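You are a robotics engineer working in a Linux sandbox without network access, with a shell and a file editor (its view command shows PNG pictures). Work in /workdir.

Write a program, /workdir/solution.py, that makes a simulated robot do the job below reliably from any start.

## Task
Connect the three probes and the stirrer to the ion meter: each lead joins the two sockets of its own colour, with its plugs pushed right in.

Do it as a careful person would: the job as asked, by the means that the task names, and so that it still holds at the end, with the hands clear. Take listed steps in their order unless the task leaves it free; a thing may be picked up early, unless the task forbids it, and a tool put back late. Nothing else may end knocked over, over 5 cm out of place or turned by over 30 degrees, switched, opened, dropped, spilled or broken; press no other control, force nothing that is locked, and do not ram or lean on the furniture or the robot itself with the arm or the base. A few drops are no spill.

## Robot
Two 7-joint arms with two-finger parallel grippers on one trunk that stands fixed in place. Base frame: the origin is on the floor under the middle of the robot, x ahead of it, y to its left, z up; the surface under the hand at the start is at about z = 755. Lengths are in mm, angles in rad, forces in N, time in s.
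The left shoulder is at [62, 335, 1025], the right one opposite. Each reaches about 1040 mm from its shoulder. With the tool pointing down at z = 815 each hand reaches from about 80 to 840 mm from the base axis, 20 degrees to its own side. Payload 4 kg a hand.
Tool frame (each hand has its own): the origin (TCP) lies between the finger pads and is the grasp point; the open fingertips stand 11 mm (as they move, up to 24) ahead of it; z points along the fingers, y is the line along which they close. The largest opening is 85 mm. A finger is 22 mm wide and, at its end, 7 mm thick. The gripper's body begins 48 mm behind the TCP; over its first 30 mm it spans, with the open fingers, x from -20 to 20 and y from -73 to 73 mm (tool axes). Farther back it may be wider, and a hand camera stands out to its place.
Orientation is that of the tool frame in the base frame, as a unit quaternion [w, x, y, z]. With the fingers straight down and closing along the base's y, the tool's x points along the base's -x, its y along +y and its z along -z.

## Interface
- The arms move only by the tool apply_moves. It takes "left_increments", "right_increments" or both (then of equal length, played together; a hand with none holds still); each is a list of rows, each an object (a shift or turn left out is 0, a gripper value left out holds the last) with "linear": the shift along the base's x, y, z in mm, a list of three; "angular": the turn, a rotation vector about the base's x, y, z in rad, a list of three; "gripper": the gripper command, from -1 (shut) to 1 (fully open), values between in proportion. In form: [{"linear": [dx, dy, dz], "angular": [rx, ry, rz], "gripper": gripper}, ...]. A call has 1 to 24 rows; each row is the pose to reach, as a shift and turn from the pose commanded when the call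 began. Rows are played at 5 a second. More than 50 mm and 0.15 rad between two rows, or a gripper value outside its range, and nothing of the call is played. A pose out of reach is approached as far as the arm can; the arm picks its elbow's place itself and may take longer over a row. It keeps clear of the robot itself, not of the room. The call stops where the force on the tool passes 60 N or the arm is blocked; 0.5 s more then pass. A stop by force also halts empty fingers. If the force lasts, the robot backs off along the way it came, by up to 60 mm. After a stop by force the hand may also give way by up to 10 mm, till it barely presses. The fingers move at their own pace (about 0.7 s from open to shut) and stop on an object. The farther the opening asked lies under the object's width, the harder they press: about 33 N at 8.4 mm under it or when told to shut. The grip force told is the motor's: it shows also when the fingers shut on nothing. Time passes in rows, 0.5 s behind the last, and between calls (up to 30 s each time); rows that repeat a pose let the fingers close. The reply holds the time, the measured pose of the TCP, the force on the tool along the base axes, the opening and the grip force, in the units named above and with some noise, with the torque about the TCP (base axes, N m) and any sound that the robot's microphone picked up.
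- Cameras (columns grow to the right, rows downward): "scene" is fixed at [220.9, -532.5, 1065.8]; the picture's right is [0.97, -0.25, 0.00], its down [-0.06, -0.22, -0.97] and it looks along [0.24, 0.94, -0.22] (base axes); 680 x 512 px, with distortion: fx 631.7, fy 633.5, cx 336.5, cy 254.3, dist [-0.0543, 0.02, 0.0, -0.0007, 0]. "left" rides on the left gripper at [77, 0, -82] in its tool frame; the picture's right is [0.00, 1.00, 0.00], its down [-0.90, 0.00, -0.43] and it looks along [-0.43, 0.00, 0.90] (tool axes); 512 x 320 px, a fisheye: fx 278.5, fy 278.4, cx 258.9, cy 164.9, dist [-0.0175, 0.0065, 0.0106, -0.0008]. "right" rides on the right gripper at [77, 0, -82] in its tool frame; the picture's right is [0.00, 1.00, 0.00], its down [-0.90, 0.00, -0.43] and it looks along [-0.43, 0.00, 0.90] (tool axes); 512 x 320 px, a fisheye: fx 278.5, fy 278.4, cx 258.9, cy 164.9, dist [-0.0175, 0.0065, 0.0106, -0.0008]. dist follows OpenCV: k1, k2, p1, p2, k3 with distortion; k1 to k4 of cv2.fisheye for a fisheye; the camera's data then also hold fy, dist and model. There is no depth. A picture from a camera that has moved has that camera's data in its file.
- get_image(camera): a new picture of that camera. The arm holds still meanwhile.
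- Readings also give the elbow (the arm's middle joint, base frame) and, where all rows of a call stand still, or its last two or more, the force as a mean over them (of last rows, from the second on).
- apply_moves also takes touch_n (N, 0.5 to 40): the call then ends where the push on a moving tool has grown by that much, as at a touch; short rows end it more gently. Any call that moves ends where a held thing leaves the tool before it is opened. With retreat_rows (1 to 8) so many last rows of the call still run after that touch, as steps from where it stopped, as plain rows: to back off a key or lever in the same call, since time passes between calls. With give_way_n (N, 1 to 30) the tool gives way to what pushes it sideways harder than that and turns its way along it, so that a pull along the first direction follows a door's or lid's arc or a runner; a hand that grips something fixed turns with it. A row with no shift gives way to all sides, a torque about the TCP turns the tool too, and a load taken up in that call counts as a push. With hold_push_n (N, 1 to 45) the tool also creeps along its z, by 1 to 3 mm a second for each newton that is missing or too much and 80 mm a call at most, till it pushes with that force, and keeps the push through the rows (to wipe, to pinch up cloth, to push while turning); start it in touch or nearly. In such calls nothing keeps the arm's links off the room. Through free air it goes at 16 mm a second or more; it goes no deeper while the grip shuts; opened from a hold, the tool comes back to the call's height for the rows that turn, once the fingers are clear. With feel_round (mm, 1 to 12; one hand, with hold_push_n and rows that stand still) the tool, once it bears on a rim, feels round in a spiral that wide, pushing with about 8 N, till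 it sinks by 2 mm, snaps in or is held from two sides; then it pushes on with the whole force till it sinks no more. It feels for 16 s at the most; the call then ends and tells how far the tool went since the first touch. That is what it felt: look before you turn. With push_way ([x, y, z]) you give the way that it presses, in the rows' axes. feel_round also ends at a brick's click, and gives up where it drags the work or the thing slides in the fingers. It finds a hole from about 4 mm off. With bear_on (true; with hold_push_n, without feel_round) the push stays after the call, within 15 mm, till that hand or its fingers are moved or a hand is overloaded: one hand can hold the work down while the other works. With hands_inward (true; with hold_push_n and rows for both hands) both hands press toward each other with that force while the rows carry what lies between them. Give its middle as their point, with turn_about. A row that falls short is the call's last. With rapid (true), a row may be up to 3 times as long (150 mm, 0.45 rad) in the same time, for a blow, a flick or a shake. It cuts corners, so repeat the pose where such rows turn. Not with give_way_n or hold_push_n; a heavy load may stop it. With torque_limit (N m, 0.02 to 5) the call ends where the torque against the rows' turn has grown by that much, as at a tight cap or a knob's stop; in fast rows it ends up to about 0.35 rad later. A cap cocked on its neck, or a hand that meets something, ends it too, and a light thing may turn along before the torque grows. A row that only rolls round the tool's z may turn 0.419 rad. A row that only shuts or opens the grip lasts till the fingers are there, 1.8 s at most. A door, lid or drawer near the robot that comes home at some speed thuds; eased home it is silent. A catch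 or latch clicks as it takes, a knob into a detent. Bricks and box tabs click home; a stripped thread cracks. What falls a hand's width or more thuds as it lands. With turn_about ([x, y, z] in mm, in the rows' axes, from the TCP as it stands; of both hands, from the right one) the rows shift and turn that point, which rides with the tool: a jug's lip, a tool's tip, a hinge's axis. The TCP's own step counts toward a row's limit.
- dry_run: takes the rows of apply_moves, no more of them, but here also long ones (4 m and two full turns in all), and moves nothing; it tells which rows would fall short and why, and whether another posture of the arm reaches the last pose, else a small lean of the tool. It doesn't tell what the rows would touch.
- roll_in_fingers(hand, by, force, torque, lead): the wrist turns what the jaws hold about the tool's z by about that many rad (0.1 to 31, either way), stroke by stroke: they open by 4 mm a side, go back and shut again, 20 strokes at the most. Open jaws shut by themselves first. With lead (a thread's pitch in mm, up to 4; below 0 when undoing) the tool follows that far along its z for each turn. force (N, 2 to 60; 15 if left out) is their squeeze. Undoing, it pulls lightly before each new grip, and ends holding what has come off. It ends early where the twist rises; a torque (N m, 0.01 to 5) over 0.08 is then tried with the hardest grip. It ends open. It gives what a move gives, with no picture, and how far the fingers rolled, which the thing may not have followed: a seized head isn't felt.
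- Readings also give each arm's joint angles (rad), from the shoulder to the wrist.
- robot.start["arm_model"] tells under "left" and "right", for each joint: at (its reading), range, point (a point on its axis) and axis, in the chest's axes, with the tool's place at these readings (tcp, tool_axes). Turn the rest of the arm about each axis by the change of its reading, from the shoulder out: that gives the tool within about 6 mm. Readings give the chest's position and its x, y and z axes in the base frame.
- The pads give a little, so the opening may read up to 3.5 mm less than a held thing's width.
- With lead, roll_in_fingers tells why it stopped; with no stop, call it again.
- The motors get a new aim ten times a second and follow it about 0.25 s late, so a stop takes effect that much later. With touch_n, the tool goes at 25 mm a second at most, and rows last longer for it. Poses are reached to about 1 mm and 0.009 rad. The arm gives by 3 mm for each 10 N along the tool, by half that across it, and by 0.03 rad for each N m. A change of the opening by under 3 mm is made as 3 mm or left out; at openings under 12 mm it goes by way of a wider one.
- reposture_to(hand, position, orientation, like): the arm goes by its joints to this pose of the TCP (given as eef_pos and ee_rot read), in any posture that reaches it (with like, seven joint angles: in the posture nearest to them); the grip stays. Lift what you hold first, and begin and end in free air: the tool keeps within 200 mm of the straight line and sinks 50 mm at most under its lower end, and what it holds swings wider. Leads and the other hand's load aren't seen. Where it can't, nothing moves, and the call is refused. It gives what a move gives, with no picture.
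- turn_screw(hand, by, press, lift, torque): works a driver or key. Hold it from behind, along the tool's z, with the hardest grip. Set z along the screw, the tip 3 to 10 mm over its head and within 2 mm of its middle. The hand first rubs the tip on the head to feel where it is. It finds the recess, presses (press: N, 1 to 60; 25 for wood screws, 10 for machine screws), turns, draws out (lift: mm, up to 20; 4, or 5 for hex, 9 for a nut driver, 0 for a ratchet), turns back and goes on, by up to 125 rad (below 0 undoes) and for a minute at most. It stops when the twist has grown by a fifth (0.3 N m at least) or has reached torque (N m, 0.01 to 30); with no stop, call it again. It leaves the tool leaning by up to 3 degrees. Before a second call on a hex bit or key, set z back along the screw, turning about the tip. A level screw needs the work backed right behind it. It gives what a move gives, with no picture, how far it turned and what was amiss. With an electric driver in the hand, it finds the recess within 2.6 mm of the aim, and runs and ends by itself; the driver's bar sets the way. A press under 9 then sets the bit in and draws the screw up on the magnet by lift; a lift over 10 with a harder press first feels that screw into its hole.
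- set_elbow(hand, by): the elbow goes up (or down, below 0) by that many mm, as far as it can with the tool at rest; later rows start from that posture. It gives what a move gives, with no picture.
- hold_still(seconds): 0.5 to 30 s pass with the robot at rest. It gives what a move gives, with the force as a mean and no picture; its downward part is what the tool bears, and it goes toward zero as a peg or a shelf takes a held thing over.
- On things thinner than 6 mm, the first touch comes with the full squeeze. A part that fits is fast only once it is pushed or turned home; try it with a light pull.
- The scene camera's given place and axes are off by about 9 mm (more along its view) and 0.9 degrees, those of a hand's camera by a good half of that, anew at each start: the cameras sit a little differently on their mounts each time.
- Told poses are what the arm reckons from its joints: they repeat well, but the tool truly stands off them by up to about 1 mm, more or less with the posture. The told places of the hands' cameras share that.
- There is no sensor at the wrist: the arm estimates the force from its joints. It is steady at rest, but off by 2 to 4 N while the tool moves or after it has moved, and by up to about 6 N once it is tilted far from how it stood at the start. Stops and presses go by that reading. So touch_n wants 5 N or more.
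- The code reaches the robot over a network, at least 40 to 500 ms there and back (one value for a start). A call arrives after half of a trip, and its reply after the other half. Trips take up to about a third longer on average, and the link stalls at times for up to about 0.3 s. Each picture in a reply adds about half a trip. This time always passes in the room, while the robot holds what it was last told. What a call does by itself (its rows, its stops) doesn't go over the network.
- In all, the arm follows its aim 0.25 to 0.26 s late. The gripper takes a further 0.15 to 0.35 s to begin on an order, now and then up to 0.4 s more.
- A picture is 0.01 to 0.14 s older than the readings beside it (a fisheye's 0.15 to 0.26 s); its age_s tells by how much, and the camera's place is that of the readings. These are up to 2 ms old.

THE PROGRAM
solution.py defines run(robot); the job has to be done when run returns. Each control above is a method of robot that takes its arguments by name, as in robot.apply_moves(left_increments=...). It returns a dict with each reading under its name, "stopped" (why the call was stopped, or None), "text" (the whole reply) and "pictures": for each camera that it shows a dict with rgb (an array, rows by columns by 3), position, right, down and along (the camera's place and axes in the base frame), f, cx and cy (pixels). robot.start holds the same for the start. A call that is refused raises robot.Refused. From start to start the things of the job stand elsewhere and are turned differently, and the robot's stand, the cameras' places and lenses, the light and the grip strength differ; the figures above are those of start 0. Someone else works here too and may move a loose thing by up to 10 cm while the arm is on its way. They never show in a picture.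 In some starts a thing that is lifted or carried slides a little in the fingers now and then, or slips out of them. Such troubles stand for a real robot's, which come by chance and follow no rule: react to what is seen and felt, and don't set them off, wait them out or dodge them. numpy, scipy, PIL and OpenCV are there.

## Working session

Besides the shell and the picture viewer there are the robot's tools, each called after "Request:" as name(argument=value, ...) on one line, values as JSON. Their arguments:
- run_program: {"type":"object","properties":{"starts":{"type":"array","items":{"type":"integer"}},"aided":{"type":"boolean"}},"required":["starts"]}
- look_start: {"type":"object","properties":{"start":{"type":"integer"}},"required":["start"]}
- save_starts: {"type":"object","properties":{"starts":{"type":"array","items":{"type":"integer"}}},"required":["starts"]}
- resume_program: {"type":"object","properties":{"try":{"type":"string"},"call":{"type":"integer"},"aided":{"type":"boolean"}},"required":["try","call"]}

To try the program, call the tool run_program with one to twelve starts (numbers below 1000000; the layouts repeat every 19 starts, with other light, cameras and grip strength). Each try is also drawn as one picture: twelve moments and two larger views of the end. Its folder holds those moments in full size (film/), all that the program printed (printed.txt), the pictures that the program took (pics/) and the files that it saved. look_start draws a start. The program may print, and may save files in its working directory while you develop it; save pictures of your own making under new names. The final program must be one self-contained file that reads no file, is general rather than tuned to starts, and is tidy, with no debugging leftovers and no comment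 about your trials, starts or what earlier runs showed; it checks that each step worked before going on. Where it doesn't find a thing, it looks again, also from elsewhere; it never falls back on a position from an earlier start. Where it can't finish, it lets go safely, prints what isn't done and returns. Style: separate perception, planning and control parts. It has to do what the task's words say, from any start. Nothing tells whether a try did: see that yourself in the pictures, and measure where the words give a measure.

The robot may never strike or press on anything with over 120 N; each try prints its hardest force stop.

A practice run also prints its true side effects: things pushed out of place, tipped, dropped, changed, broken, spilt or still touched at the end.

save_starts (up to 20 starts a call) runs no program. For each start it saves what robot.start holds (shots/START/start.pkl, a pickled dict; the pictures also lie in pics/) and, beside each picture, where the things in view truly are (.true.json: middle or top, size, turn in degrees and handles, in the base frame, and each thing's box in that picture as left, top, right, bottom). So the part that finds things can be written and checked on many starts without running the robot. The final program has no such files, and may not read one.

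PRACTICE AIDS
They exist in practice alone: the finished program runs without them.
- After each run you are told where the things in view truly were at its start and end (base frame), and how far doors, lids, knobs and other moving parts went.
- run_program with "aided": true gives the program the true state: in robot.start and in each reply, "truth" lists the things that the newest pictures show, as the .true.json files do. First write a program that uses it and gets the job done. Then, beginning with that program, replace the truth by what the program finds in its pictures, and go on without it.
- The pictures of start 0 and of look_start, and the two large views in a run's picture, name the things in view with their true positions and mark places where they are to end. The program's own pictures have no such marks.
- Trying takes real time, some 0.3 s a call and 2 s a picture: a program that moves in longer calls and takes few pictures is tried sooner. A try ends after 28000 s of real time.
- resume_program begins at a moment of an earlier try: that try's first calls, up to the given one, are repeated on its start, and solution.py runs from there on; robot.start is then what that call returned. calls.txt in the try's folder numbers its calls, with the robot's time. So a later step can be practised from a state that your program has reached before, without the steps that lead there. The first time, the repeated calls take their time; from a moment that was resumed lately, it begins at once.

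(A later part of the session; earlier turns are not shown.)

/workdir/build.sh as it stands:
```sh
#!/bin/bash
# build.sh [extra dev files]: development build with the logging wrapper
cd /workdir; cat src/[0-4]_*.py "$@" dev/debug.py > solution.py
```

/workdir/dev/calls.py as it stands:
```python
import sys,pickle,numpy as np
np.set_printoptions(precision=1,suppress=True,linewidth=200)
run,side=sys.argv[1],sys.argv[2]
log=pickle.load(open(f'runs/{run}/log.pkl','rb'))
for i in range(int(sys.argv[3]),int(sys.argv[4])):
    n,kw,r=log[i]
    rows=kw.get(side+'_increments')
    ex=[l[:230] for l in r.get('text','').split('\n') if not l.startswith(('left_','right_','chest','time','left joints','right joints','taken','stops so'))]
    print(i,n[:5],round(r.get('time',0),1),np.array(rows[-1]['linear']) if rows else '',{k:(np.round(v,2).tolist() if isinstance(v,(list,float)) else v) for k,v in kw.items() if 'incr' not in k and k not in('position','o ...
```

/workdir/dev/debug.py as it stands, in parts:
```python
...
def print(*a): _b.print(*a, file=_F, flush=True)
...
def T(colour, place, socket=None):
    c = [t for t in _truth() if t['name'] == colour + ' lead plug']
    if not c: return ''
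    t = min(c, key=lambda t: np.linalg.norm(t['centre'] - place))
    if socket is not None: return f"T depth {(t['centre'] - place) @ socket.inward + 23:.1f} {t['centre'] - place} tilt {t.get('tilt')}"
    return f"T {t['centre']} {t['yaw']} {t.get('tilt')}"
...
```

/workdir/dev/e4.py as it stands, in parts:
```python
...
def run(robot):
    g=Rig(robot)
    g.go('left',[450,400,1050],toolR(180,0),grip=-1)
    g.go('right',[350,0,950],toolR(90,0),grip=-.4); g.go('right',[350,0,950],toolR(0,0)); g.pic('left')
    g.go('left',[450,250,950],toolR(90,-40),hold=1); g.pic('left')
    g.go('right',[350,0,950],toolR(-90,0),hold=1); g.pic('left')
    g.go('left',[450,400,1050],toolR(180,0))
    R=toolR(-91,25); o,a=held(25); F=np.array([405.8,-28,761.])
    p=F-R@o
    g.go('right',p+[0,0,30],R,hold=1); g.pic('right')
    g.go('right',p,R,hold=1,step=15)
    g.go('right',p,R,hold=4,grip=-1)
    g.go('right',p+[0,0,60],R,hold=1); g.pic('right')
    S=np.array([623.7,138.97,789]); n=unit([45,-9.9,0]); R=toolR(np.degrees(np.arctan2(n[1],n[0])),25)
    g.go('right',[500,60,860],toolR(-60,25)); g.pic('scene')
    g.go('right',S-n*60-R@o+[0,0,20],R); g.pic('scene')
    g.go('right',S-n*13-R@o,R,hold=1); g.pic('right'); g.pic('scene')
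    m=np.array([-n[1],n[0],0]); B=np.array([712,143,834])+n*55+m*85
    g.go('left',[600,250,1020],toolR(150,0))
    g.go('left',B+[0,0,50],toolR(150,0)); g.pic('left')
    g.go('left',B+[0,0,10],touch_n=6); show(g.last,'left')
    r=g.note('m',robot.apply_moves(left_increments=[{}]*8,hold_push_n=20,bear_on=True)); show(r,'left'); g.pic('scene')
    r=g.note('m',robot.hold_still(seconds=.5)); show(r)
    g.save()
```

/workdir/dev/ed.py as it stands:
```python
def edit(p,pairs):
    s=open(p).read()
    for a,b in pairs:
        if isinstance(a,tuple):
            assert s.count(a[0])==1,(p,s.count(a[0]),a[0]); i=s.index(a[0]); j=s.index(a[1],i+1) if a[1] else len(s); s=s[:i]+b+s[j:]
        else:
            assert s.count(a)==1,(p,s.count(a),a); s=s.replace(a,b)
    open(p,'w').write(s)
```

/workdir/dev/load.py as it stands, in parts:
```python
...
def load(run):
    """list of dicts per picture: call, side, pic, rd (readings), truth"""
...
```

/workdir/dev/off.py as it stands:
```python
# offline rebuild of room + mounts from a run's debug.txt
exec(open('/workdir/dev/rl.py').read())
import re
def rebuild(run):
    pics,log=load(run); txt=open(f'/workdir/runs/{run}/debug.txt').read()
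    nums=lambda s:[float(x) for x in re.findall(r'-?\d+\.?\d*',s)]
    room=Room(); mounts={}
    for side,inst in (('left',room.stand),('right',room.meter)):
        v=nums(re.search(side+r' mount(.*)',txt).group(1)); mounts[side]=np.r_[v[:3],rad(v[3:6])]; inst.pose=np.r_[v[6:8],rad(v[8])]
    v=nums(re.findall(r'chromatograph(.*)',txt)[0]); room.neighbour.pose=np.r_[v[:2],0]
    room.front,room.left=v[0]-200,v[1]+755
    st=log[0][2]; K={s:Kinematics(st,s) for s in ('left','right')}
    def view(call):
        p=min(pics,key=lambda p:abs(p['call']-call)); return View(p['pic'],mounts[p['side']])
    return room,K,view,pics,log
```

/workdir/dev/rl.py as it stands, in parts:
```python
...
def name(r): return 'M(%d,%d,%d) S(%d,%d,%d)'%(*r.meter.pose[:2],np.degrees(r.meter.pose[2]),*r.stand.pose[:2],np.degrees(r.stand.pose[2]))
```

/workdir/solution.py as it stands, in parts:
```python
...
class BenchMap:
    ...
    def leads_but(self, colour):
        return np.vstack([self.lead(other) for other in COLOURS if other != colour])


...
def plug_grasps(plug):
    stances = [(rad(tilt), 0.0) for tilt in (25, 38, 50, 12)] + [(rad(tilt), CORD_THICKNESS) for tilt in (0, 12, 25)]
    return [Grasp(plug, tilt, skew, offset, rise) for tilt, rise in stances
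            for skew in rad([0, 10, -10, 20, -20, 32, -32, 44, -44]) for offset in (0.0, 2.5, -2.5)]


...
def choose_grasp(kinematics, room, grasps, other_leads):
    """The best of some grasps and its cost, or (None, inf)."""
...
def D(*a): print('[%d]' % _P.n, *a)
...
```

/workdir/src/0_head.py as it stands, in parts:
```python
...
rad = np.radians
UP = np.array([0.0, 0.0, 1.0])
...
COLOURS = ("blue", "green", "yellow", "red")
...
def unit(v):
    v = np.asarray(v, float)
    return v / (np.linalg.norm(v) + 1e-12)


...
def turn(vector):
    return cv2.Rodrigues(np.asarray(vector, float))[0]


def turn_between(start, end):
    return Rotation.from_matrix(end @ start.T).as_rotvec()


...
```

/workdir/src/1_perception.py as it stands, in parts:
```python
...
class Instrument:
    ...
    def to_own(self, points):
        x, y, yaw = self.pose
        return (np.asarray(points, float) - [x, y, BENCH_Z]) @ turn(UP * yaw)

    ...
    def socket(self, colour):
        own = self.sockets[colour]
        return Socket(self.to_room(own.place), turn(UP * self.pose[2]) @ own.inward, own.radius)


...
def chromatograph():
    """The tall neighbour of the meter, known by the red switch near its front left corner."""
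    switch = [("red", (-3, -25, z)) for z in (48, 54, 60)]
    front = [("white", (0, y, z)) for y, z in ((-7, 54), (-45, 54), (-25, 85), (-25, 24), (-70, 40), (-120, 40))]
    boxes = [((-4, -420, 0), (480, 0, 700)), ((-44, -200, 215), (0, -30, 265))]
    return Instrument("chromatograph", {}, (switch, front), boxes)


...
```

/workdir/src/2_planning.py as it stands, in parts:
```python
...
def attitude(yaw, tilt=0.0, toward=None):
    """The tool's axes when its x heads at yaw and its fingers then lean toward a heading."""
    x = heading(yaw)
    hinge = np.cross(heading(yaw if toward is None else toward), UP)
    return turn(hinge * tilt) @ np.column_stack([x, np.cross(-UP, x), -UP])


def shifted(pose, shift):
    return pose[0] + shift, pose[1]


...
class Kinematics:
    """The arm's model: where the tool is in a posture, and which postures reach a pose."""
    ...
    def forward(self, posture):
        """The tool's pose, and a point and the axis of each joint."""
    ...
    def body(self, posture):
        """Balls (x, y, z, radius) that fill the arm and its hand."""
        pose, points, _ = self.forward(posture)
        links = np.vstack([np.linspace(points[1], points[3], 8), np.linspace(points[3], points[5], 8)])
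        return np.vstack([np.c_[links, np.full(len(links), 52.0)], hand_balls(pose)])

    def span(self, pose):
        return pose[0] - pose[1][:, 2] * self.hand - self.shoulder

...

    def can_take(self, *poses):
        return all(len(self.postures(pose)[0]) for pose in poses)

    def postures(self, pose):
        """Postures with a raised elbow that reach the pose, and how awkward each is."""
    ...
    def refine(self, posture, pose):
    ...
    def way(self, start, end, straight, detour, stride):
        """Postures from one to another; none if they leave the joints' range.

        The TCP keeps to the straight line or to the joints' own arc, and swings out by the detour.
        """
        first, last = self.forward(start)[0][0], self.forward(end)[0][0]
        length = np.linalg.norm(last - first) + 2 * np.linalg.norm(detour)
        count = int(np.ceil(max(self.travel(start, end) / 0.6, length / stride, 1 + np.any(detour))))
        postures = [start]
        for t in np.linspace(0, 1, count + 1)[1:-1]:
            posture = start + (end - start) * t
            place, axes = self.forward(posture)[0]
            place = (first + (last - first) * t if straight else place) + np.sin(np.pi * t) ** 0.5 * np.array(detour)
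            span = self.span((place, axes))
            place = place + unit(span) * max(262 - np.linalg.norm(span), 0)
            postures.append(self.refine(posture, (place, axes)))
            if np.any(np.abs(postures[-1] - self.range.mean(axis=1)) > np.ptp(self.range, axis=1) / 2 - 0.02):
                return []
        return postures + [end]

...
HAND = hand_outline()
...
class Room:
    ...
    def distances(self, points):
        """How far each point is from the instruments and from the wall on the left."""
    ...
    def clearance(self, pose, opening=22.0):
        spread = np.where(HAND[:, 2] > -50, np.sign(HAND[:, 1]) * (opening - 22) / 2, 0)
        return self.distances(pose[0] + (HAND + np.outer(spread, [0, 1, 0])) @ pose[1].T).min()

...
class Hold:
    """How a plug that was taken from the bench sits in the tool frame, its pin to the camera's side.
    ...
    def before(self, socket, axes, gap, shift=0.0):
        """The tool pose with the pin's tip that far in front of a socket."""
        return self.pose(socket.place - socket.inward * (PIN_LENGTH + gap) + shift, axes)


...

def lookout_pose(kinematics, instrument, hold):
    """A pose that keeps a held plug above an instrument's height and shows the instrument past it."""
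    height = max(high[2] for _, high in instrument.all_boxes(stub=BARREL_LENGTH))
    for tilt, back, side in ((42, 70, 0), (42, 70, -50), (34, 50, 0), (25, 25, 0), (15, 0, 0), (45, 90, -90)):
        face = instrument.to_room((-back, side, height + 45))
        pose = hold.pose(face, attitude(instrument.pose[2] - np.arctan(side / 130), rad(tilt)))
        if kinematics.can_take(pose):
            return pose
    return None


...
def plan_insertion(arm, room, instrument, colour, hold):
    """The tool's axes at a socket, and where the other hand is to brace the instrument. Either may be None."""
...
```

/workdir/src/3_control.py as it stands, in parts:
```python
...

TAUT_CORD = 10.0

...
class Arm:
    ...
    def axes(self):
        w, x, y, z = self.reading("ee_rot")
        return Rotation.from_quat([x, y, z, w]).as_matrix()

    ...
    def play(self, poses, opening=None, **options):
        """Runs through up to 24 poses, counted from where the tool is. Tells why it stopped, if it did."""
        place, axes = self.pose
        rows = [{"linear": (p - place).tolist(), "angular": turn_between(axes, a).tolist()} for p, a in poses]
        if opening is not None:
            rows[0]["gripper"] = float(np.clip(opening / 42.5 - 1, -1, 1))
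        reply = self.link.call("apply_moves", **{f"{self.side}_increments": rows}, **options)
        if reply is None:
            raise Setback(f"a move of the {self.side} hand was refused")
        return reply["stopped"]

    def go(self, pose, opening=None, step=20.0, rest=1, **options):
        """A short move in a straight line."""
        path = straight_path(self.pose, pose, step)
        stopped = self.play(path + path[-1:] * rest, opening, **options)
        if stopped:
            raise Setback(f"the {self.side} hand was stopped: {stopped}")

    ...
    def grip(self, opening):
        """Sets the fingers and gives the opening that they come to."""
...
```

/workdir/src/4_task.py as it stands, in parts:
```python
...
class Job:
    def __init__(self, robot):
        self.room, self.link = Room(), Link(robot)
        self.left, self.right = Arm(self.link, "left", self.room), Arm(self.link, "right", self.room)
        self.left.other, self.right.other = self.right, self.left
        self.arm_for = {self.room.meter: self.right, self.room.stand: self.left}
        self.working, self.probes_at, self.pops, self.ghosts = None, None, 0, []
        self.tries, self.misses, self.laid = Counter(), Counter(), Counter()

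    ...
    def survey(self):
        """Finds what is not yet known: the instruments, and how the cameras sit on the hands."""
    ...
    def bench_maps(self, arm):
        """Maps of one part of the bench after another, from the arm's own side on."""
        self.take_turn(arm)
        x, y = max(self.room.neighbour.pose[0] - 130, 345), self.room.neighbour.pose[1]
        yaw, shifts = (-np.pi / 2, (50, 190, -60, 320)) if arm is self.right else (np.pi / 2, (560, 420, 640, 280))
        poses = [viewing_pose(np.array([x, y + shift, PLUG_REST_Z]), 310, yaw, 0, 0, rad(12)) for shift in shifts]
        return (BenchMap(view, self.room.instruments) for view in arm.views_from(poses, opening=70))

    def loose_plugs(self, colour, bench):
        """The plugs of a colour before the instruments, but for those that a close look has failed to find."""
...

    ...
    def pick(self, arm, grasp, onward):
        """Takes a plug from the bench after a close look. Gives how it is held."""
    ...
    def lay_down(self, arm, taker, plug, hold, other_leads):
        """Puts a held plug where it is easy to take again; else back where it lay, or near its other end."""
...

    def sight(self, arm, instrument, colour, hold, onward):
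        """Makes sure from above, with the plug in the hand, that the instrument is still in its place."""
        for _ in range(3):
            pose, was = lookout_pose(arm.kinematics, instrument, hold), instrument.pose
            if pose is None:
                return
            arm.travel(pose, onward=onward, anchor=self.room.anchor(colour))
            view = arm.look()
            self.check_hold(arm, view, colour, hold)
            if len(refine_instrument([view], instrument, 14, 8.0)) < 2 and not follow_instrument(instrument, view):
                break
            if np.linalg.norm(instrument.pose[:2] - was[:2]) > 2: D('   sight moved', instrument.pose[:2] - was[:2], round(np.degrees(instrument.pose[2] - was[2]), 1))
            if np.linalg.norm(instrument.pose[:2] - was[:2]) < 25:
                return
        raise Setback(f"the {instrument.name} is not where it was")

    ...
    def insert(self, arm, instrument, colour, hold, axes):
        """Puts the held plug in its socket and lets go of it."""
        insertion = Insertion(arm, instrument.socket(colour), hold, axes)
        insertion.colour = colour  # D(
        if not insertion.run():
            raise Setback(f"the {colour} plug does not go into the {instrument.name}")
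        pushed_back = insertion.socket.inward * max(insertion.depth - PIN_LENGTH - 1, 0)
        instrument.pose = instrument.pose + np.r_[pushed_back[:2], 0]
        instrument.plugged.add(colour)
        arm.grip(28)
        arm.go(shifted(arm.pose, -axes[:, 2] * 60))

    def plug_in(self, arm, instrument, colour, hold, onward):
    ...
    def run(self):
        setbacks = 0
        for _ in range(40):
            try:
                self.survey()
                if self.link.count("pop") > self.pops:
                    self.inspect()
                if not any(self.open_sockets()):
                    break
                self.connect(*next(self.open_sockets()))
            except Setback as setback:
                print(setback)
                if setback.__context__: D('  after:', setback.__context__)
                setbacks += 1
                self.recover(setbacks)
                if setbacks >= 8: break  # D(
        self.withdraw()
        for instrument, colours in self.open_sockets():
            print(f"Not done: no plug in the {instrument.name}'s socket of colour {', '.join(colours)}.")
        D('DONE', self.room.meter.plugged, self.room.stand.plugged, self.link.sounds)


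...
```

```bash
cd /workdir && cat dev/t37.py; echo; cat dev/rl.py; echo; python3 dev/calls.py 023_start100 right 283 297; ls runs/023_start100
```

```text
exec(open('/workdir/dev/off.py').read())
np.set_printoptions(precision=2,suppress=True,linewidth=170)
room,K,view,pics,log=rebuild('023_start1304'); print('left wall',room.left)
for i in (551,552,553,554,557,560,567,571,572,573):
    n,k,r=log[i]
    if 'time' in r: q=np.array(r['left_joint angles']); print(i,n,r['left_eef_pos'],r['left_elbow'],q,K['left'].forward(q)[1][5].round())
print(log[572][2]['text'][-600:])
# extremes of the elbows in all runs
for d in sorted(glob.glob('/workdir/runs/02[23]_*')):
    log=pickle.load(open(d+'/log.pkl','rb')); E=np.array([r['left_elbow'] for n,k,r in log if 'left_elbow' in r]); 
    nb=[float(x) for x in re.findall(r'-?\d+\.?\d*',re.findall(r'chromatograph(.*)',open(d+'/debug.txt').read())[0])]
    i=np.argmax(E[:,1]); j=np.argmin(E[:,0]); k=np.argmin(E[:,2])
    print(d[14:],'wall',nb[1]+755,'max y',E[i],'min x',E[j],'min z',E[k], [r['text'].count('leant') for n,k,r in log if 'leant' in r.get('text','')])

exec(open('/workdir/dev/load.py').read())
exec(open('/workdir/src/4_task.py').read().split('class Job')[0])
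st=pickle.load(open('/workdir/shots/0/start.pkl','rb'))
KR,KL=Kinematics(st,'right'),Kinematics(st,'left')
far=np.array([[0,0,-5000,1.]])
qL=KL.choose(np.array(st['left_joint angles']),[PARKED['left']],Room(),far); qR=KR.choose(np.array(st['right_joint angles']),[PARKED['right']],Room(),far)
KNOWN=[((628.7,160.6,-12.4),(586,388,7),(575,-60)),((499,124,-7),(511,345,-2),(475,-110)),((692,89,-5),(690,281,32),(625,-160)),((529,44,14),(497,283,14),(475,-160)),((587,98,-23),(580,310,0),(525,-110)),((600,62,-8),(646,260,2),(575,-160))]
def make(mp,sp,sw):
    room=Room(); room.meter.pose=np.r_[mp[:2],rad(mp[2])]; room.stand.pose=np.r_[sp[:2],rad(sp[2])]; room.neighbour.pose=np.array([sw[0]+2,sw[1]+25,0.]); room.left=sw[1]+780; room.front=sw[0]-200
    return room
def rooms(n,seed=0):
    rng=np.random.default_rng(seed)
    for k in KNOWN: yield make(*k)
    while n:
        sw=rng.choice([475,525,525,575,575,625]),rng.choice([-60,-110,-160,-160])
        ym,ys=rng.uniform(-25,25),rng.uniform(-32,32)
        m=np.r_[sw[0]+rng.uniform(105,155),sw[1]+rng.uniform(190,245)]-85*heading(rad(ym))[:2]
        s=np.r_[sw[0]+rng.uniform(90,155),sw[1]+rng.uniform(405,500)]-80*heading(rad(ys))[:2]
        r=make((*m,ym),(*s,ys),sw)
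        pts=r.meter.to_room([(x,y,30) for x in np.linspace(0,170,8) for y in (-105,105)])
        mp=r.meter.pose; r.meter.pose=None; d=r.distances(pts).min(); r.meter.pose=mp
        if d>12: n-=1; yield r
def name(r): return 'M(%d,%d,%d) S(%d,%d,%d)'%(*r.meter.pose[:2],np.degrees(r.meter.pose[2]),*r.stand.pose[:2],np.degrees(r.stand.pose[2]))

283 apply 459.5 [0. 0. 0.] {} [633.7, 48.2, 806.5] [0.1, -1.2, 0.9] 28.0
284 apply 460.4 [0. 0. 0.] {} [633.7, 48.3, 806.5] [0.2, -1.2, 0.9] 28.0
285 apply 462.0 [-25.6 -25.3  48. ] {} [603.3, 34.1, 848.0] [4.9, 16.4, -8.9] 28.0
286 apply 463.6  {} [603.8, 34.0, 848.4] [6.0, 15.6, -9.3] 28.0
287 apply 464.9  {} [603.9, 34.2, 848.9] [4.8, 14.3, -7.7] 28.0
288 repos 467.9  {} [603.9, 34.1, 849.1] [5.0, 13.6, -9.1] 28.0
289 repos 470.4  {} [603.9, 34.2, 849.3] [3.8, 15.6, -6.6] 28.0
290 repos 473.1  {} [603.9, 34.0, 849.4] [3.9, 15.8, -8.8] 28.0
291 repos 475.6  {} [603.9, 33.9, 849.6] [3.9, 16.1, -9.8] 28.0
292 repos 477.6  {} [604.0, 34.0, 849.8] [1.7, 15.0, -7.1] 28.0
293 repos 480.8  {} [532.1, -24.0, 909.8] [-0.7, -1.3, -0.9] 28.0
294 repos 483.9  {} [461.2, -82.8, 969.9] [2.2, -0.6, -1.0] 28.0
295 repos 487.4  {} [391.0, -140.7, 1030.1] [0.4, -1.3, -1.1] 28.0
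296 repos 491.1  {} [319.6, -199.8, 1090.1] [-0.4, -1.1, -0.2] 28.0
calls.txt
debug.txt
film
film.png
log.pkl
pics
printed.txt
solution.py
```

```bash
cd /workdir && cat dev/off.py; cat > dev/t39.py <<'EOF'
exec(open('/workdir/dev/off.py').read())
np.set_printoptions(precision=1,suppress=True,linewidth=170)
room,K,view,pics,log=rebuild('023_start100')
print(room.neighbour.pose, room.meter.pose)
def pose(i,side='right'):
    r=log[i][2]; w,x,y,z=r[side+'_ee_rot']; return np.array(r[side+'_eef_pos']),Rotation.from_quat([x,y,z,w]).as_matrix()
for i in (283,285):
    p=pose(i); print(p[0],p[1][:,2],room.clearance(p,28))
p=pose(283)
for b in (0,10,20,30,40,50,60):
    q=shifted(p,-p[1][:,2]*b); pts=q[0]+HAND@q[1].T; d=room.distances(pts); print(b,round(room.clearance(q,28),1),HAND[np.argmin(d)],room.neighbour.to_own(pts[np.argmin(d)]))
print(log[285][2]['text'][-500:])
EOF
python3 dev/t39.py; cat runs/023_start100/printed.txt | tail -20
```

```text
# offline rebuild of room + mounts from a run's debug.txt
exec(open('/workdir/dev/rl.py').read())
import re
def rebuild(run):
    pics,log=load(run); txt=open(f'/workdir/runs/{run}/debug.txt').read()
    nums=lambda s:[float(x) for x in re.findall(r'-?\d+\.?\d*',s)]
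    room=Room(); mounts={}
    for side,inst in (('left',room.stand),('right',room.meter)):
        v=nums(re.search(side+r' mount(.*)',txt).group(1)); mounts[side]=np.r_[v[:3],rad(v[3:6])]; inst.pose=np.r_[v[6:8],rad(v[8])]
    v=nums(re.findall(r'chromatograph(.*)',txt)[0]); room.neighbour.pose=np.r_[v[:2],0]
    room.front,room.left=v[0]-200,v[1]+755
    st=log[0][2]; K={s:Kinematics(st,s) for s in ('left','right')}
    def view(call):
        p=min(pics,key=lambda p:abs(p['call']-call)); return View(p['pic'],mounts[p['side']])
    return room,K,view,pics,log
[578. -89.   0.] [660.7 125.2  -0. ]
[633.7  48.2 806.5] [ 0.4  0.4 -0.8] 5.1996604207198125
[603.3  34.1 848. ] [ 0.4  0.4 -0.8] 1.2405521179914274
0 5.2 [11. 19. 24.] [ 76.3 128.1  28. ]
10 6.5 [  81.   45. -167.] [ 48.3   6.5 202.4]
20 2.3 [  81.   45. -167.] [ 43.8   2.3 210.3]
30 -1.9 [  81.   45. -167.] [ 39.3  -1.9 218.2]
40 -6.0 [  81.   45. -167.] [ 34.8  -6.  226.1]
50 -10.2 [  81.   45. -167.] [ 30.3 -10.2 234. ]
60 -14.4 [  81.   45. -167.] [ 25.8 -14.4 241.9]
 1204.0]
right_eef_pos: [603.3, 34.1, 848.0]
right_ee_rot: [-0.221, 0.951, -0.044, 0.213]
right_contact_force: [4.9, 16.4, -8.9]
right_wrist_torque: [-1.05, 0.53, 0.33]
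right_opening: 28.0
right_gripper_force: 0.0
right_joint angles: [0.333, 0.745, -0.297, 1.726, 0.513, 0.094, -1.082]
right_elbow: [330.0, -242.1, 1335.0]
right joints allow a turn about the tool's z of: [3.84, -5.061]
chest position: [-0.4, 0.4, 1024.9]
chest axes: [[1.0, 0.0, 0.0002], [0.0, 1.0, -0.0004], [-0.0002, 0.0004, 1.0]]
```

```bash
cd /workdir && cat > dev/t40.py <<'EOF'
exec(open('/workdir/dev/off.py').read())
np.set_printoptions(precision=2,suppress=True,linewidth=170)
rows=[]
for d in sorted(glob.glob('/workdir/runs/02[123]_*')):
    log=pickle.load(open(d+'/log.pkl','rb')); K={s:Kinematics(log[0][2],s) for s in ('left','right')}
    prev=None
    for i,(n,k,r) in enumerate(log):
        if 'left_elbow' not in r: continue
        if prev is not None and n=='apply_moves':
            for s in K:
                if s+'_increments' in k:
                    def sw(r):
                        q=np.array(r[s+'_joint angles']); pose,pts,_=K[s].forward(q); sp=K[s].span(pose); h=unit(np.cross(UP,sp)); e=pts[3]-K[s].shoulder; e=e-unit(sp)*(e@unit(sp))
                        return np.arcsin(unit(e)@h),q,np.linalg.norm(sp)
                    a,qa,sa=sw(prev); b,qb,sb=sw(r)
                    rows.append((max(abs(qa[3]),abs(qb[3])),min(sa,sb),abs(b-a),d[14:],i,s,qb,np.linalg.norm(np.array(r[s+'_eef_pos'])-prev[s+'_eef_pos'])))
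        prev=r
R=np.array([r[:3] for r in rows])
for lo,hi in [(0,2.0),(2.0,2.2),(2.2,2.3),(2.3,2.35),(2.35,2.4),(2.4,2.43),(2.43,2.46),(2.46,2.48),(2.48,2.6)]:
    m=(R[:,0]>=lo)&(R[:,0]<hi); print(lo,hi,m.sum(),'span',R[m,1].min().round() if m.any() else '',np.percentile(R[m,2],[50,90,99,100]) if m.any() else '')
for r in sorted(rows,key=lambda r:-r[2])[:22]: print('%.2f %.0f %.2f'%r[:3],*r[3:7],round(r[7]))
print(K['left'].range.T)
EOF
python3 dev/t40.py
```

```text
0 2.0 6420 span 406.0 [0.   0.01 0.06 0.38]
2.0 2.2 817 span 344.0 [0.   0.03 0.08 0.13]
2.2 2.3 411 span 316.0 [0.   0.02 0.05 0.08]
2.3 2.35 261 span 299.0 [0.   0.03 0.08 0.1 ]
2.35 2.4 390 span 284.0 [0.   0.02 0.07 0.27]
2.4 2.43 262 span 273.0 [0.   0.02 0.05 0.09]
2.43 2.46 148 span 265.0 [0.   0.04 0.22 0.57]
2.46 2.48 54 span 257.0 [0.02 0.05 0.16 0.21]
2.48 2.6 95 span 241.0 [0.   0.07 0.43 0.45]
2.45 270 0.57 023_start1304 572 left [-0.89  0.9  -0.63  2.43 -2.45  1.05  0.43] 2
2.52 242 0.45 022_start1111 386 left [-0.49  0.41 -0.41  2.52 -2.83  0.83  0.09] 60
2.53 243 0.43 021_start781 396 left [-0.03  0.4   0.04  2.53  0.3  -0.9   3.05] 49
1.44 558 0.38 023_start1304 363 right [ 0.8   0.96 -0.23  1.35  0.71  0.28 -1.59] 6
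2.53 241 0.35 022_start1111 431 left [-0.46  0.39 -0.15  2.53 -2.55  0.89 -0.08] 60
2.45 274 0.29 021_start935 413 left [ 0.73  0.58  0.93  2.45 -0.06  0.26 -1.4 ] 30
1.85 452 0.28 022_start100 269 right [ 0.36  0.85 -0.26  1.68  1.24  0.02 -1.83] 53
2.40 291 0.27 021_start255 287 left [ 0.45  0.53  0.69  2.4   0.46  0.09 -1.46] 33
1.84 453 0.23 021_start100 214 right [ 0.36  0.85 -0.26  1.68  1.08  0.02 -1.68] 52
1.80 464 0.21 022_start1402 264 right [ 0.24  0.9  -0.38  1.62  0.95  0.08 -1.45] 52
2.48 267 0.21 022_start1517 470 left [ 0.76  0.53  0.82  2.48 -0.26  0.04 -0.77] 31
1.85 452 0.21 022_start1810 269 right [ 0.41  0.84 -0.19  1.69  1.02 -0.01 -1.67] 52
1.70 493 0.20 022_start1207 162 right [ 0.45  0.94 -0.19  1.53  0.96 -0.04 -1.71] 52
1.70 490 0.20 022_start1402 154 right [ 0.35  0.92 -0.35  1.53  0.91  0.14 -1.49] 53
2.48 256 0.19 022_start1613 489 left [ 0.65  0.33 -0.11  2.43 -1.55 -0.25  1.07] 70
1.44 558 0.18 023_start1304 355 right [ 1.12  0.95  0.21  1.44  0.67  0.11 -1.82] 4
1.73 480 0.17 022_start100 281 right [ 0.2   0.79 -0.52  1.73  1.21  0.2  -1.72] 55
1.62 509 0.15 022_start1613 415 left [-0.11  0.72 -0.52  1.62  0.22  1.31  2.79] 238
1.30 590 0.14 021_start100 476 right [ 0.88  0.89  0.06  1.3  -0.58  0.76  1.3 ] 81
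2.45 266 0.14 023_start1613 502 left [-0.15  0.44 -0.14  2.45 -1.95 -0.54  0.5 ] 32
1.70 492 0.13 021_start704 324 right [ 0.81  0.87 -0.22  1.54  0.8   0.24 -1.49] 53
2.04 395 0.13 021_start334 513 left [-0.14  0.57 -0.13  2.01 -2.12 -0.43  1.47] 55
[[-3.05 -2.2  -3.05  0.03 -3.05 -2.04 -3.05]
 [ 3.05  2.2   3.05  2.53  3.05  2.04  3.05]]
```

```bash
cd /workdir && mkdir -p dev/bak023 && cp src/*.py dev/bak023/ && cat > /tmp/e.py <<'EOF'
exec(open('/workdir/dev/ed.py').read())
edit('/workdir/src/2_planning.py',[
('''    def can_take(self, *poses):''','''    def unfolded(self, pose, least_span):
        """The pose, moved away from the shoulder if the arm would have to fold too tightly for it."""
        span = self.span(pose)
        return shifted(pose, unit(span) * max(least_span - np.linalg.norm(span), 0))

    def can_take(self, *poses):'''),
('''            span = self.span((place, axes))
            place = place + unit(span) * max(262 - np.linalg.norm(span), 0)
            postures.append(self.refine(posture, (place, axes)))
''','''            postures.append(self.refine(posture, self.unfolded((place, axes), 262)))
'''),
('''def lookout_pose(''','''def retreat_path(kinematics, room, pose):
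    """Poses that take the opened fingers off a plug that is in: straight back at first, then to where there is room."""
    choices = []
    for ahead, aside, pitch in product((0, -20, 20, -40), (0, 15, -15, 30, -30), rad([0, 10, 20, 30, 40])):
        path = [(pose[0] + pose[1] @ (ahead * share, aside * share, -back), pose[1] @ turn((0, pitch * back / 60, 0)))
                for back, share in ((8, 0), (16, 0), (24, 0.15), (33, 0.35), (42, 0.6), (51, 0.8), (60, 1))]
        cost = abs(ahead) / 20 + abs(aside) / 10 + 6 * pitch
        cost += sum(max(266 - np.linalg.norm(kinematics.span(step)), 0) / 4 for step in path)
        choices.append((cost + sum(max(10 - room.clearance(step, 28), 0) / 2 for step in path), path))
    return min(choices, key=lambda choice: choice[0])[1]


def lookout_pose('''),
])
edit('/workdir/src/3_control.py',[
('TAUT_CORD = 10.0','TAUT_CORD = 12.0'),
('''        place, axes = self.pose
        rows = [{''','''        (place, axes), poses = self.pose, [self.kinematics.unfolded(pose, 248) for pose in poses]
        rows = [{'''),
])
edit('/workdir/src/4_task.py',[
('''        instrument.plugged.add(colour)
        arm.grip(28)
        arm.go(shifted(arm.pose, -axes[:, 2] * 60))
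''','''        retreat = retreat_path(arm.kinematics, self.room, arm.pose)
        instrument.plugged.add(colour)
        arm.grip(28)
        arm.play(retreat + retreat[-1:])
'''),
])
EOF
python3 /tmp/e.py; cat dev/load.py; cat > dev/t41.py <<'EOF'
exec(open('/workdir/dev/off.py').read())
import time
np.set_printoptions(precision=0,suppress=True,linewidth=170)
for d in sorted(glob.glob('/workdir/runs/02[23]_*')):
    run=d.split('/')[-1]
    room,K,view,pics,log=rebuild(run)
    txt=open(d+'/debug.txt').read()
    for m in re.finditer(r'\[(\d+)\]\s+SNAP',txt):
        c=int(m.group(1)); side='left' if 'left_increments' in log[c][1] else 'right'
        j=next(j for j in range(c,c+9) if 'gripper' in log[j][1][side+'_increments'][0])
        r=log[j-1][2]; w,x,y,z=r[side+'_ee_rot']; pose=np.array(r[side+'_eef_pos']),Rotation.from_quat([x,y,z,w]).as_matrix()
        # which socket
        best=min(((np.linalg.norm(i.socket(k).place-pose[0]),i,k) for i in (room.meter,room.stand) for k in COLOURS if k not in i.plugged),key=lambda t:t[0])
        t=time.time(); path=retreat_path(K[side],room,pose); t=time.time()-t
        rel=pose[1].T@(path[-1][0]-pose[0]); pit=np.degrees(np.linalg.norm(turn_between(pose[1],path[-1][1])))
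        old=[shifted(pose,-pose[1][:,2]*b) for b in (20,40,60)]
        f=lambda P:'clear %.0f span %.0f'%(min(room.clearance(p,28) for p in P),min(np.linalg.norm(K[side].span(p)) for p in P))
        if abs(rel[0])>1 or abs(rel[1])>1 or pit>1: print(run,best[1].name[:5],best[2],rel,round(pit),f(path),'| was',f(old),'t %.2f'%t)
        best[1].plugged.add(best[2])
EOF
python3 dev/t41.py
```

```text
import pickle,json,glob,time,sys,os
for f in sorted(glob.glob('/workdir/src/[0-2]_*.py')): exec(compile(open(f).read(),f,'exec'))
np.set_printoptions(precision=1,suppress=True,linewidth=170)
def load(run):
    """list of dicts per picture: call, side, pic, rd (readings), truth"""
    d=f'/workdir/runs/{run}'; log=pickle.load(open(d+'/log.pkl','rb'))
    files=[f for f in sorted(glob.glob(d+'/pics/*.png'),key=lambda f:int(os.path.basename(f).split('_')[0])) if not os.path.basename(f).startswith('000_')]
    out=[]; rd={}; k=0
    for n,(name,kw,rep) in enumerate(log):
        if 'time' in rep: rd=rep
        if name=='get_image':
            pic=dict(rep['pictures'][kw['camera']]); pic['rgb']=cv2.imread(files[k])[...,::-1].copy()
            assert kw['camera'] in files[k]
            out.append(dict(call=n,side=kw['camera'],pic=pic,rd=rd,truth=rep.get('truth'),file=files[k])); k+=1
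    return out,log
def mont(ims,cols,out='/workdir/v/m.png'):
    h=max(i.shape[0] for i in ims); w=max(i.shape[1] for i in ims)
    ims=[(np.clip(i,0,1)*255).astype(np.uint8) if i.dtype!=np.uint8 else i for i in ims]
    ims=[np.dstack([i]*3) if i.ndim==2 else i for i in ims]
    ims=[np.pad(i,((0,h-i.shape[0]+2),(0,w-i.shape[1]+2),(0,0)),constant_values=128) for i in ims]
    while len(ims)%cols: ims.append(np.zeros_like(ims[0]))
    cv2.imwrite(out,np.vstack([np.hstack(ims[i:i+cols]) for i in range(0,len(ims),cols)])[...,::-1])
022_start100 ion m red [-20.   0. -60.] 40 clear 4 span 398 | was clear -16 span 473 t 0.83
022_start1111 probe yellow [  0.   0. -60.] 10 clear 8 span 280 | was clear 14 span 242 t 0.83
022_start1111 probe green [  0.   0. -60.] 10 clear 7 span 279 | was clear 13 span 243 t 0.91
022_start1111 probe blue [ -0.  -0. -60.] 10 clear 8 span 283 | was clear 15 span 251 t 0.99
022_start1207 ion m red [-20.  -0. -60.] 0 clear -2 span 543 | was clear 4 span 557 t 0.65
022_start1207 probe red [-40.   0. -60.] 0 clear -6 span 516 | was clear -1 span 540 t 0.78
022_start1304 probe yellow [  0.   0. -60.] 10 clear 8 span 282 | was clear 14 span 252 t 0.98
022_start1517 probe yellow [  0.   0. -60.] 10 clear 8 span 277 | was clear 14 span 246 t 1.01
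022_start1613 probe green [-20.   0. -60.] 0 clear 10 span 270 | was clear 15 span 260 t 0.91
022_start1810 ion m red [  0.  -0. -60.] 40 clear 3 span 405 | was clear -18 span 469 t 0.74
023_start100 ion m red [-20.   0. -60.] 40 clear 5 span 396 | was clear -15 span 472 t 0.80
023_start1304 probe yellow [ -0.  -0. -60.] 10 clear 9 span 279 | was clear 15 span 248 t 1.06
023_start1304 probe green [  0.   0. -60.] 20 clear 7 span 265 | was clear 10 span 235 t 1.16
023_start1613 probe green [-20.  -0. -60.] 0 clear 10 span 271 | was clear 16 span 261 t 1.17
023_start1898 probe green [-20.   0. -60.] 0 clear 9 span 271 | was clear 14 span 261 t 1.12
023_start2107 probe green [-20.  -0. -60.] 0 clear 10 span 271 | was clear 15 span 261 t 0.97
```

```bash
cd /workdir && cat > dev/t42.py <<'EOF'
exec(open('/workdir/dev/off.py').read())
import types
np.set_printoptions(precision=0,suppress=True,linewidth=170)
def arms(K):
    L=types.SimpleNamespace(kinematics=K['left'],posture=qL,body=K['left'].body(qL)); R=types.SimpleNamespace(kinematics=K['right'],posture=qR,body=K['right'].body(qR)); L.other=R; R.other=L; return L,R
for run in sys.argv[1:]:
    room,K,view,pics,log=rebuild(run); L,R=arms(K)
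    for inst,c in [(room.meter,c) for c in COLOURS]+[(room.stand,'red')]:
        hold=Hold(); axes,brace=plan_insertion(R,room,inst,c,hold); s=inst.socket(c)
        if axes is None: print(run,c,'none'); continue
        liked=attitude(inst.pose[2],hold.tilt); roll=np.degrees(turn_between(liked,axes)@s.inward)
        pose=hold.before(s,axes,-9); path=retreat_path(K['right'],room,pose); rel=pose[1].T@(path[-1][0]-pose[0])
        print(run,inst.name[:3],c,'roll %.0f'%roll,'brace',brace is not None,'clear',np.array([room.clearance(hold.before(s,axes,g)) for g in (55,35,0,-9)]),'retreat',rel,round(np.degrees(np.linalg.norm(turn_between(pose[1],path[-1][1])))),np.array([room.clearance(p,28) for p in path]))
        inst.plugged.add(c)
EOF
python3 dev/t42.py 023_start100 022_start1207
```

```text
023_start100 ion blue roll 7 brace True clear [69. 49. 14.  5.] retreat [  0.   0. -60.] 0 [ 8. 11. 15. 19. 22. 26. 31.]
023_start100 ion green roll 0 brace True clear [26. 20. 14.  5.] retreat [  0.   0. -60.] 0 [ 8. 11. 15. 19. 22. 27. 32.]
023_start100 ion yellow roll 0 brace True clear [26. 20. 14.  5.] retreat [  0.   0. -60.] 0 [ 8. 11. 15. 19. 22. 27. 32.]
023_start100 ion red roll 28 brace True clear [10. 10.  9.  5.] retreat [ -0.   0. -60.] 40 [ 6.  4.  3. 11. 17. 21. 29.]
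023_start100 pro red roll 21 brace True clear [69. 49. 14.  5.] retreat [ -0.  -0. -60.] 0 [ 8. 11. 15. 19. 22. 27. 34.]
022_start1207 ion blue roll 42 brace True clear [55. 45. 14.  5.] retreat [ -0.   0. -60.] 0 [ 8. 11. 15. 19. 22. 26. 30.]
022_start1207 ion green roll 35 brace True clear [31. 24. 14.  5.] retreat [  0.  -0. -60.] 0 [ 8. 11. 15. 19. 22. 26. 30.]
022_start1207 ion yellow roll 7 brace True clear [27. 21. 14.  5.] retreat [  0.  -0. -60.] 0 [ 8. 11. 15. 19. 22. 26. 31.]
022_start1207 ion red roll 7 brace True clear [27. 21. 14.  5.] retreat [  0.  -0. -60.] 0 [ 8. 11. 15. 19. 22. 26. 31.]
022_start1207 red none
```

```bash
cd /workdir && cat > /tmp/e.py <<'EOF'
exec(open('/workdir/dev/ed.py').read())
edit('/workdir/src/2_planning.py',[
(('def retreat_path(','def lookout_pose('),'''def retreat_path(kinematics, room, pose):
    """Poses that take the opened fingers back from a plug that is in, bending toward where there is room."""
    choices = []
    for ahead, lean, pitch in product((0, -20, 20), rad([0, 12, -12, 24, -24]), rad([0, 10, 20, 30])):
        path = [(pose[0] + pose[1] @ (ahead * share**2, 0, -60 * share), pose[1] @ turn((lean * share, pitch * share, 0)))
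                for share in np.linspace(0, 1, 7)[1:]]
        cost = abs(ahead) / 20 + 6 * (abs(lean) + pitch)
        cost += sum(max(266 - np.linalg.norm(kinematics.span(step)), 0) / 4 for step in path)
        choices.append((cost + sum(max(10 - room.clearance(step, 28), 0) / 2 for step in path), path))
    return min(choices, key=lambda choice: choice[0])[1]


'''),
])
EOF
python3 /tmp/e.py; python3 dev/t41.py
```

```text
022_start100 ion m red [ -0.   0. -60.] 12 clear 8 span 503 | was clear -16 span 473 t 0.44
022_start1111 probe yellow [  0.   0. -60.] 10 clear 9 span 280 | was clear 14 span 242 t 0.45
022_start1111 probe green [  0.   0. -60.] 10 clear 8 span 279 | was clear 13 span 243 t 0.59
022_start1111 probe blue [ -0.  -0. -60.] 10 clear 9 span 283 | was clear 15 span 251 t 0.60
022_start1207 ion m red [-20.  -0. -60.] 0 clear -0 span 543 | was clear 4 span 557 t 0.40
022_start1207 probe red [-20.   0. -60.] 0 clear -5 span 528 | was clear -1 span 540 t 0.49
022_start1304 probe yellow [  0.   0. -60.] 10 clear 9 span 282 | was clear 14 span 252 t 0.48
022_start1517 probe yellow [  0.   0. -60.] 10 clear 8 span 277 | was clear 14 span 246 t 0.52
022_start1517 probe green [-20.  -0. -60.] 0 clear 9 span 274 | was clear 13 span 262 t 0.55
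022_start1613 probe green [-20.   0. -60.] 0 clear 11 span 269 | was clear 15 span 260 t 0.50
022_start1810 ion m red [  0.  -0. -60.] 24 clear 8 span 506 | was clear -18 span 469 t 0.47
023_start100 ion m red [ -0.   0. -60.] 12 clear 8 span 503 | was clear -15 span 472 t 0.37
023_start1304 probe red [-20.   0. -60.] 0 clear 3 span 526 | was clear 7 span 534 t 0.39
023_start1304 probe yellow [ -0.  -0. -60.] 10 clear 10 span 279 | was clear 15 span 248 t 0.44
023_start1304 probe green [  0.   0. -60.] 12 clear 8 span 272 | was clear 10 span 235 t 0.46
023_start1613 probe green [-20.  -0. -60.] 0 clear 11 span 270 | was clear 16 span 261 t 0.46
023_start1898 probe green [-20.   0. -60.] 0 clear 10 span 270 | was clear 14 span 261 t 0.49
023_start2107 probe green [-20.  -0. -60.] 0 clear 11 span 270 | was clear 15 span 261 t 0.47
```

```bash
cd /workdir && cat > dev/t43.py <<'EOF'
exec(open('/workdir/dev/off.py').read())
np.set_printoptions(precision=0,suppress=True,linewidth=170)
seen=set()
for d in sorted(glob.glob('/workdir/runs/02[0123]_*'),reverse=True):
    run=d.split('/')[-1]; lay=int(run.split('start')[1])%19
    if lay in seen: continue
    seen.add(lay)
    log=pickle.load(open(d+'/log.pkl','rb')); txt=open(d+'/debug.txt').read()
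    front=[float(x) for x in re.findall(r'-?\d+\.?\d*',re.findall(r'chromatograph(.*)',txt)[0])][0]-222
    first={}; low={}
    for n,k,r in log:
        for t in r.get('truth') or []:
            if 'lead plug' in t['name'] and t['centre'][2]<766:
                c=t['name'].split()[0]
                same=[u for u in r['truth'] if u['name']==t['name']]
                key=(c,'far' if t['centre'][1]>270 else 'near')
                first.setdefault(key,(t['centre'][0]-front,t['yaw'])); low[key]=min(low.get(key,999),t['centre'][0]-front)
    print(lay,run,'front %.0f'%front,[(k[0][0]+'-'+k[1],round(first[k][0]),round(first[k][1]),round(low[k])) for k in first if low[k]<50])
EOF
python3 dev/t43.py | sort -n
```

```text
0 021_start627 front 350 []
1 021_start704 front 251 []
2 021_start781 front 305 [('y-far', 50, 169, 46), ('b-far', 27, 2, 21)]
3 022_start858 front 302 [('y-far', 46, 2, 38)]
4 021_start935 front 257 []
5 023_start100 front 356 []
6 021_start177 front 356 []
7 022_start1014 front 299 []
8 021_start255 front 260 [('y-far', 72, 4, 46)]
9 022_start1111 front 302 [('y-near', 30, -12, 29), ('b-near', 45, -10, 44)]
10 022_start1207 front 416 [('y-near', 14, -4, 14), ('y-far', 54, -5, 45), ('r-near', 35, -16, 29)]
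11 021_start334 front 350 [('y-near', 40, -2, 40), ('r-far', 67, 19, 48)]
12 023_start1304 front 308 [('y-far', 46, 2, 41)]
13 022_start412 front 311 [('y-far', 34, 3, 27)]
14 021_start565 front 356 []
15 022_start1402 front 413 [('y-near', 50, 0, 49), ('y-far', 54, 0, 48)]
16 022_start1517 front 293 [('y-far', 54, 7, 43), ('r-near', 79, 73, 33)]
17 023_start2107 front 257 [('y-near', 45, 3, 44), ('y-far', 18, 3, -1), ('b-far', 50, 3, 47)]
18 021_start493 front 311 [('y-near', 25, -3, 25), ('y-far', 49, -3, 48)]
```

```bash
cd /workdir && cat > /tmp/e.py <<'EOF'
exec(open('/workdir/dev/ed.py').read())
edit('/workdir/src/4_task.py',[
('''        self.working, self.probes_at, self.pops, self.ghosts = None, None, 0, []
''','''        self.working, self.probes_at, self.pops, self.ghosts, self.edge_checks = None, None, 0, [], 3
'''),
('''    def sight(self, arm,''','''    def secure_plugs(self):
        """Before any lead is pulled on, lays the plugs on the left further in that could slip over the bench's edge."""
        room, arm = self.room, self.left
        while self.edge_checks:
            self.edge_checks -= 1
            risks = [(*choose_grasp(arm.kinematics, room, plug_grasps(plug), bench.leads_but(colour)), bench)
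                     for bench in islice(self.bench_maps(arm), 1) for colour in COLOURS
                     for plug in self.loose_plugs(colour, bench)
                     if plug.place[0] < room.front + 30 and plug.place[1] > room.meter.pose[1] + 150]
            grasp, cost, bench = min(risks, key=lambda risk: risk[1], default=(None, np.inf, None))
            if risks: D('edge', [(r[0] and (r[0].plug.colour, round(r[0].plug.place[0] - room.front)), round(r[1], 1)) for r in risks])
            if cost < 20:
                hold = self.pick(arm, grasp, [])
                arm.go(shifted(arm.pose, UP * 55), step=15)
                self.lay_down(arm, arm, grasp.plug, hold, bench.leads_but(grasp.plug.colour))
            else:
                self.edge_checks = 0

    def sight(self, arm,'''),
('''                self.survey()
''','''                self.survey()
                self.secure_plugs()
'''),
('''                if setbacks >= 8: break  # D(
''','''                if setbacks >= 14: break  # D(
'''),
])
EOF
python3 /tmp/e.py; ./build.sh; python3 -c "import ast;ast.parse(open('/workdir/solution.py').read())"; cp solution.py dev/solution_024.py; python3 -c "
for s in (2202,2297,2400,2499,2596,2691,2807,2904,3011,3105): print(s,s%19)"
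```

```text
2202 17
2297 17
2400 6
2499 10
2596 12
2691 12
2807 14
2904 16
3011 9
3105 8
```

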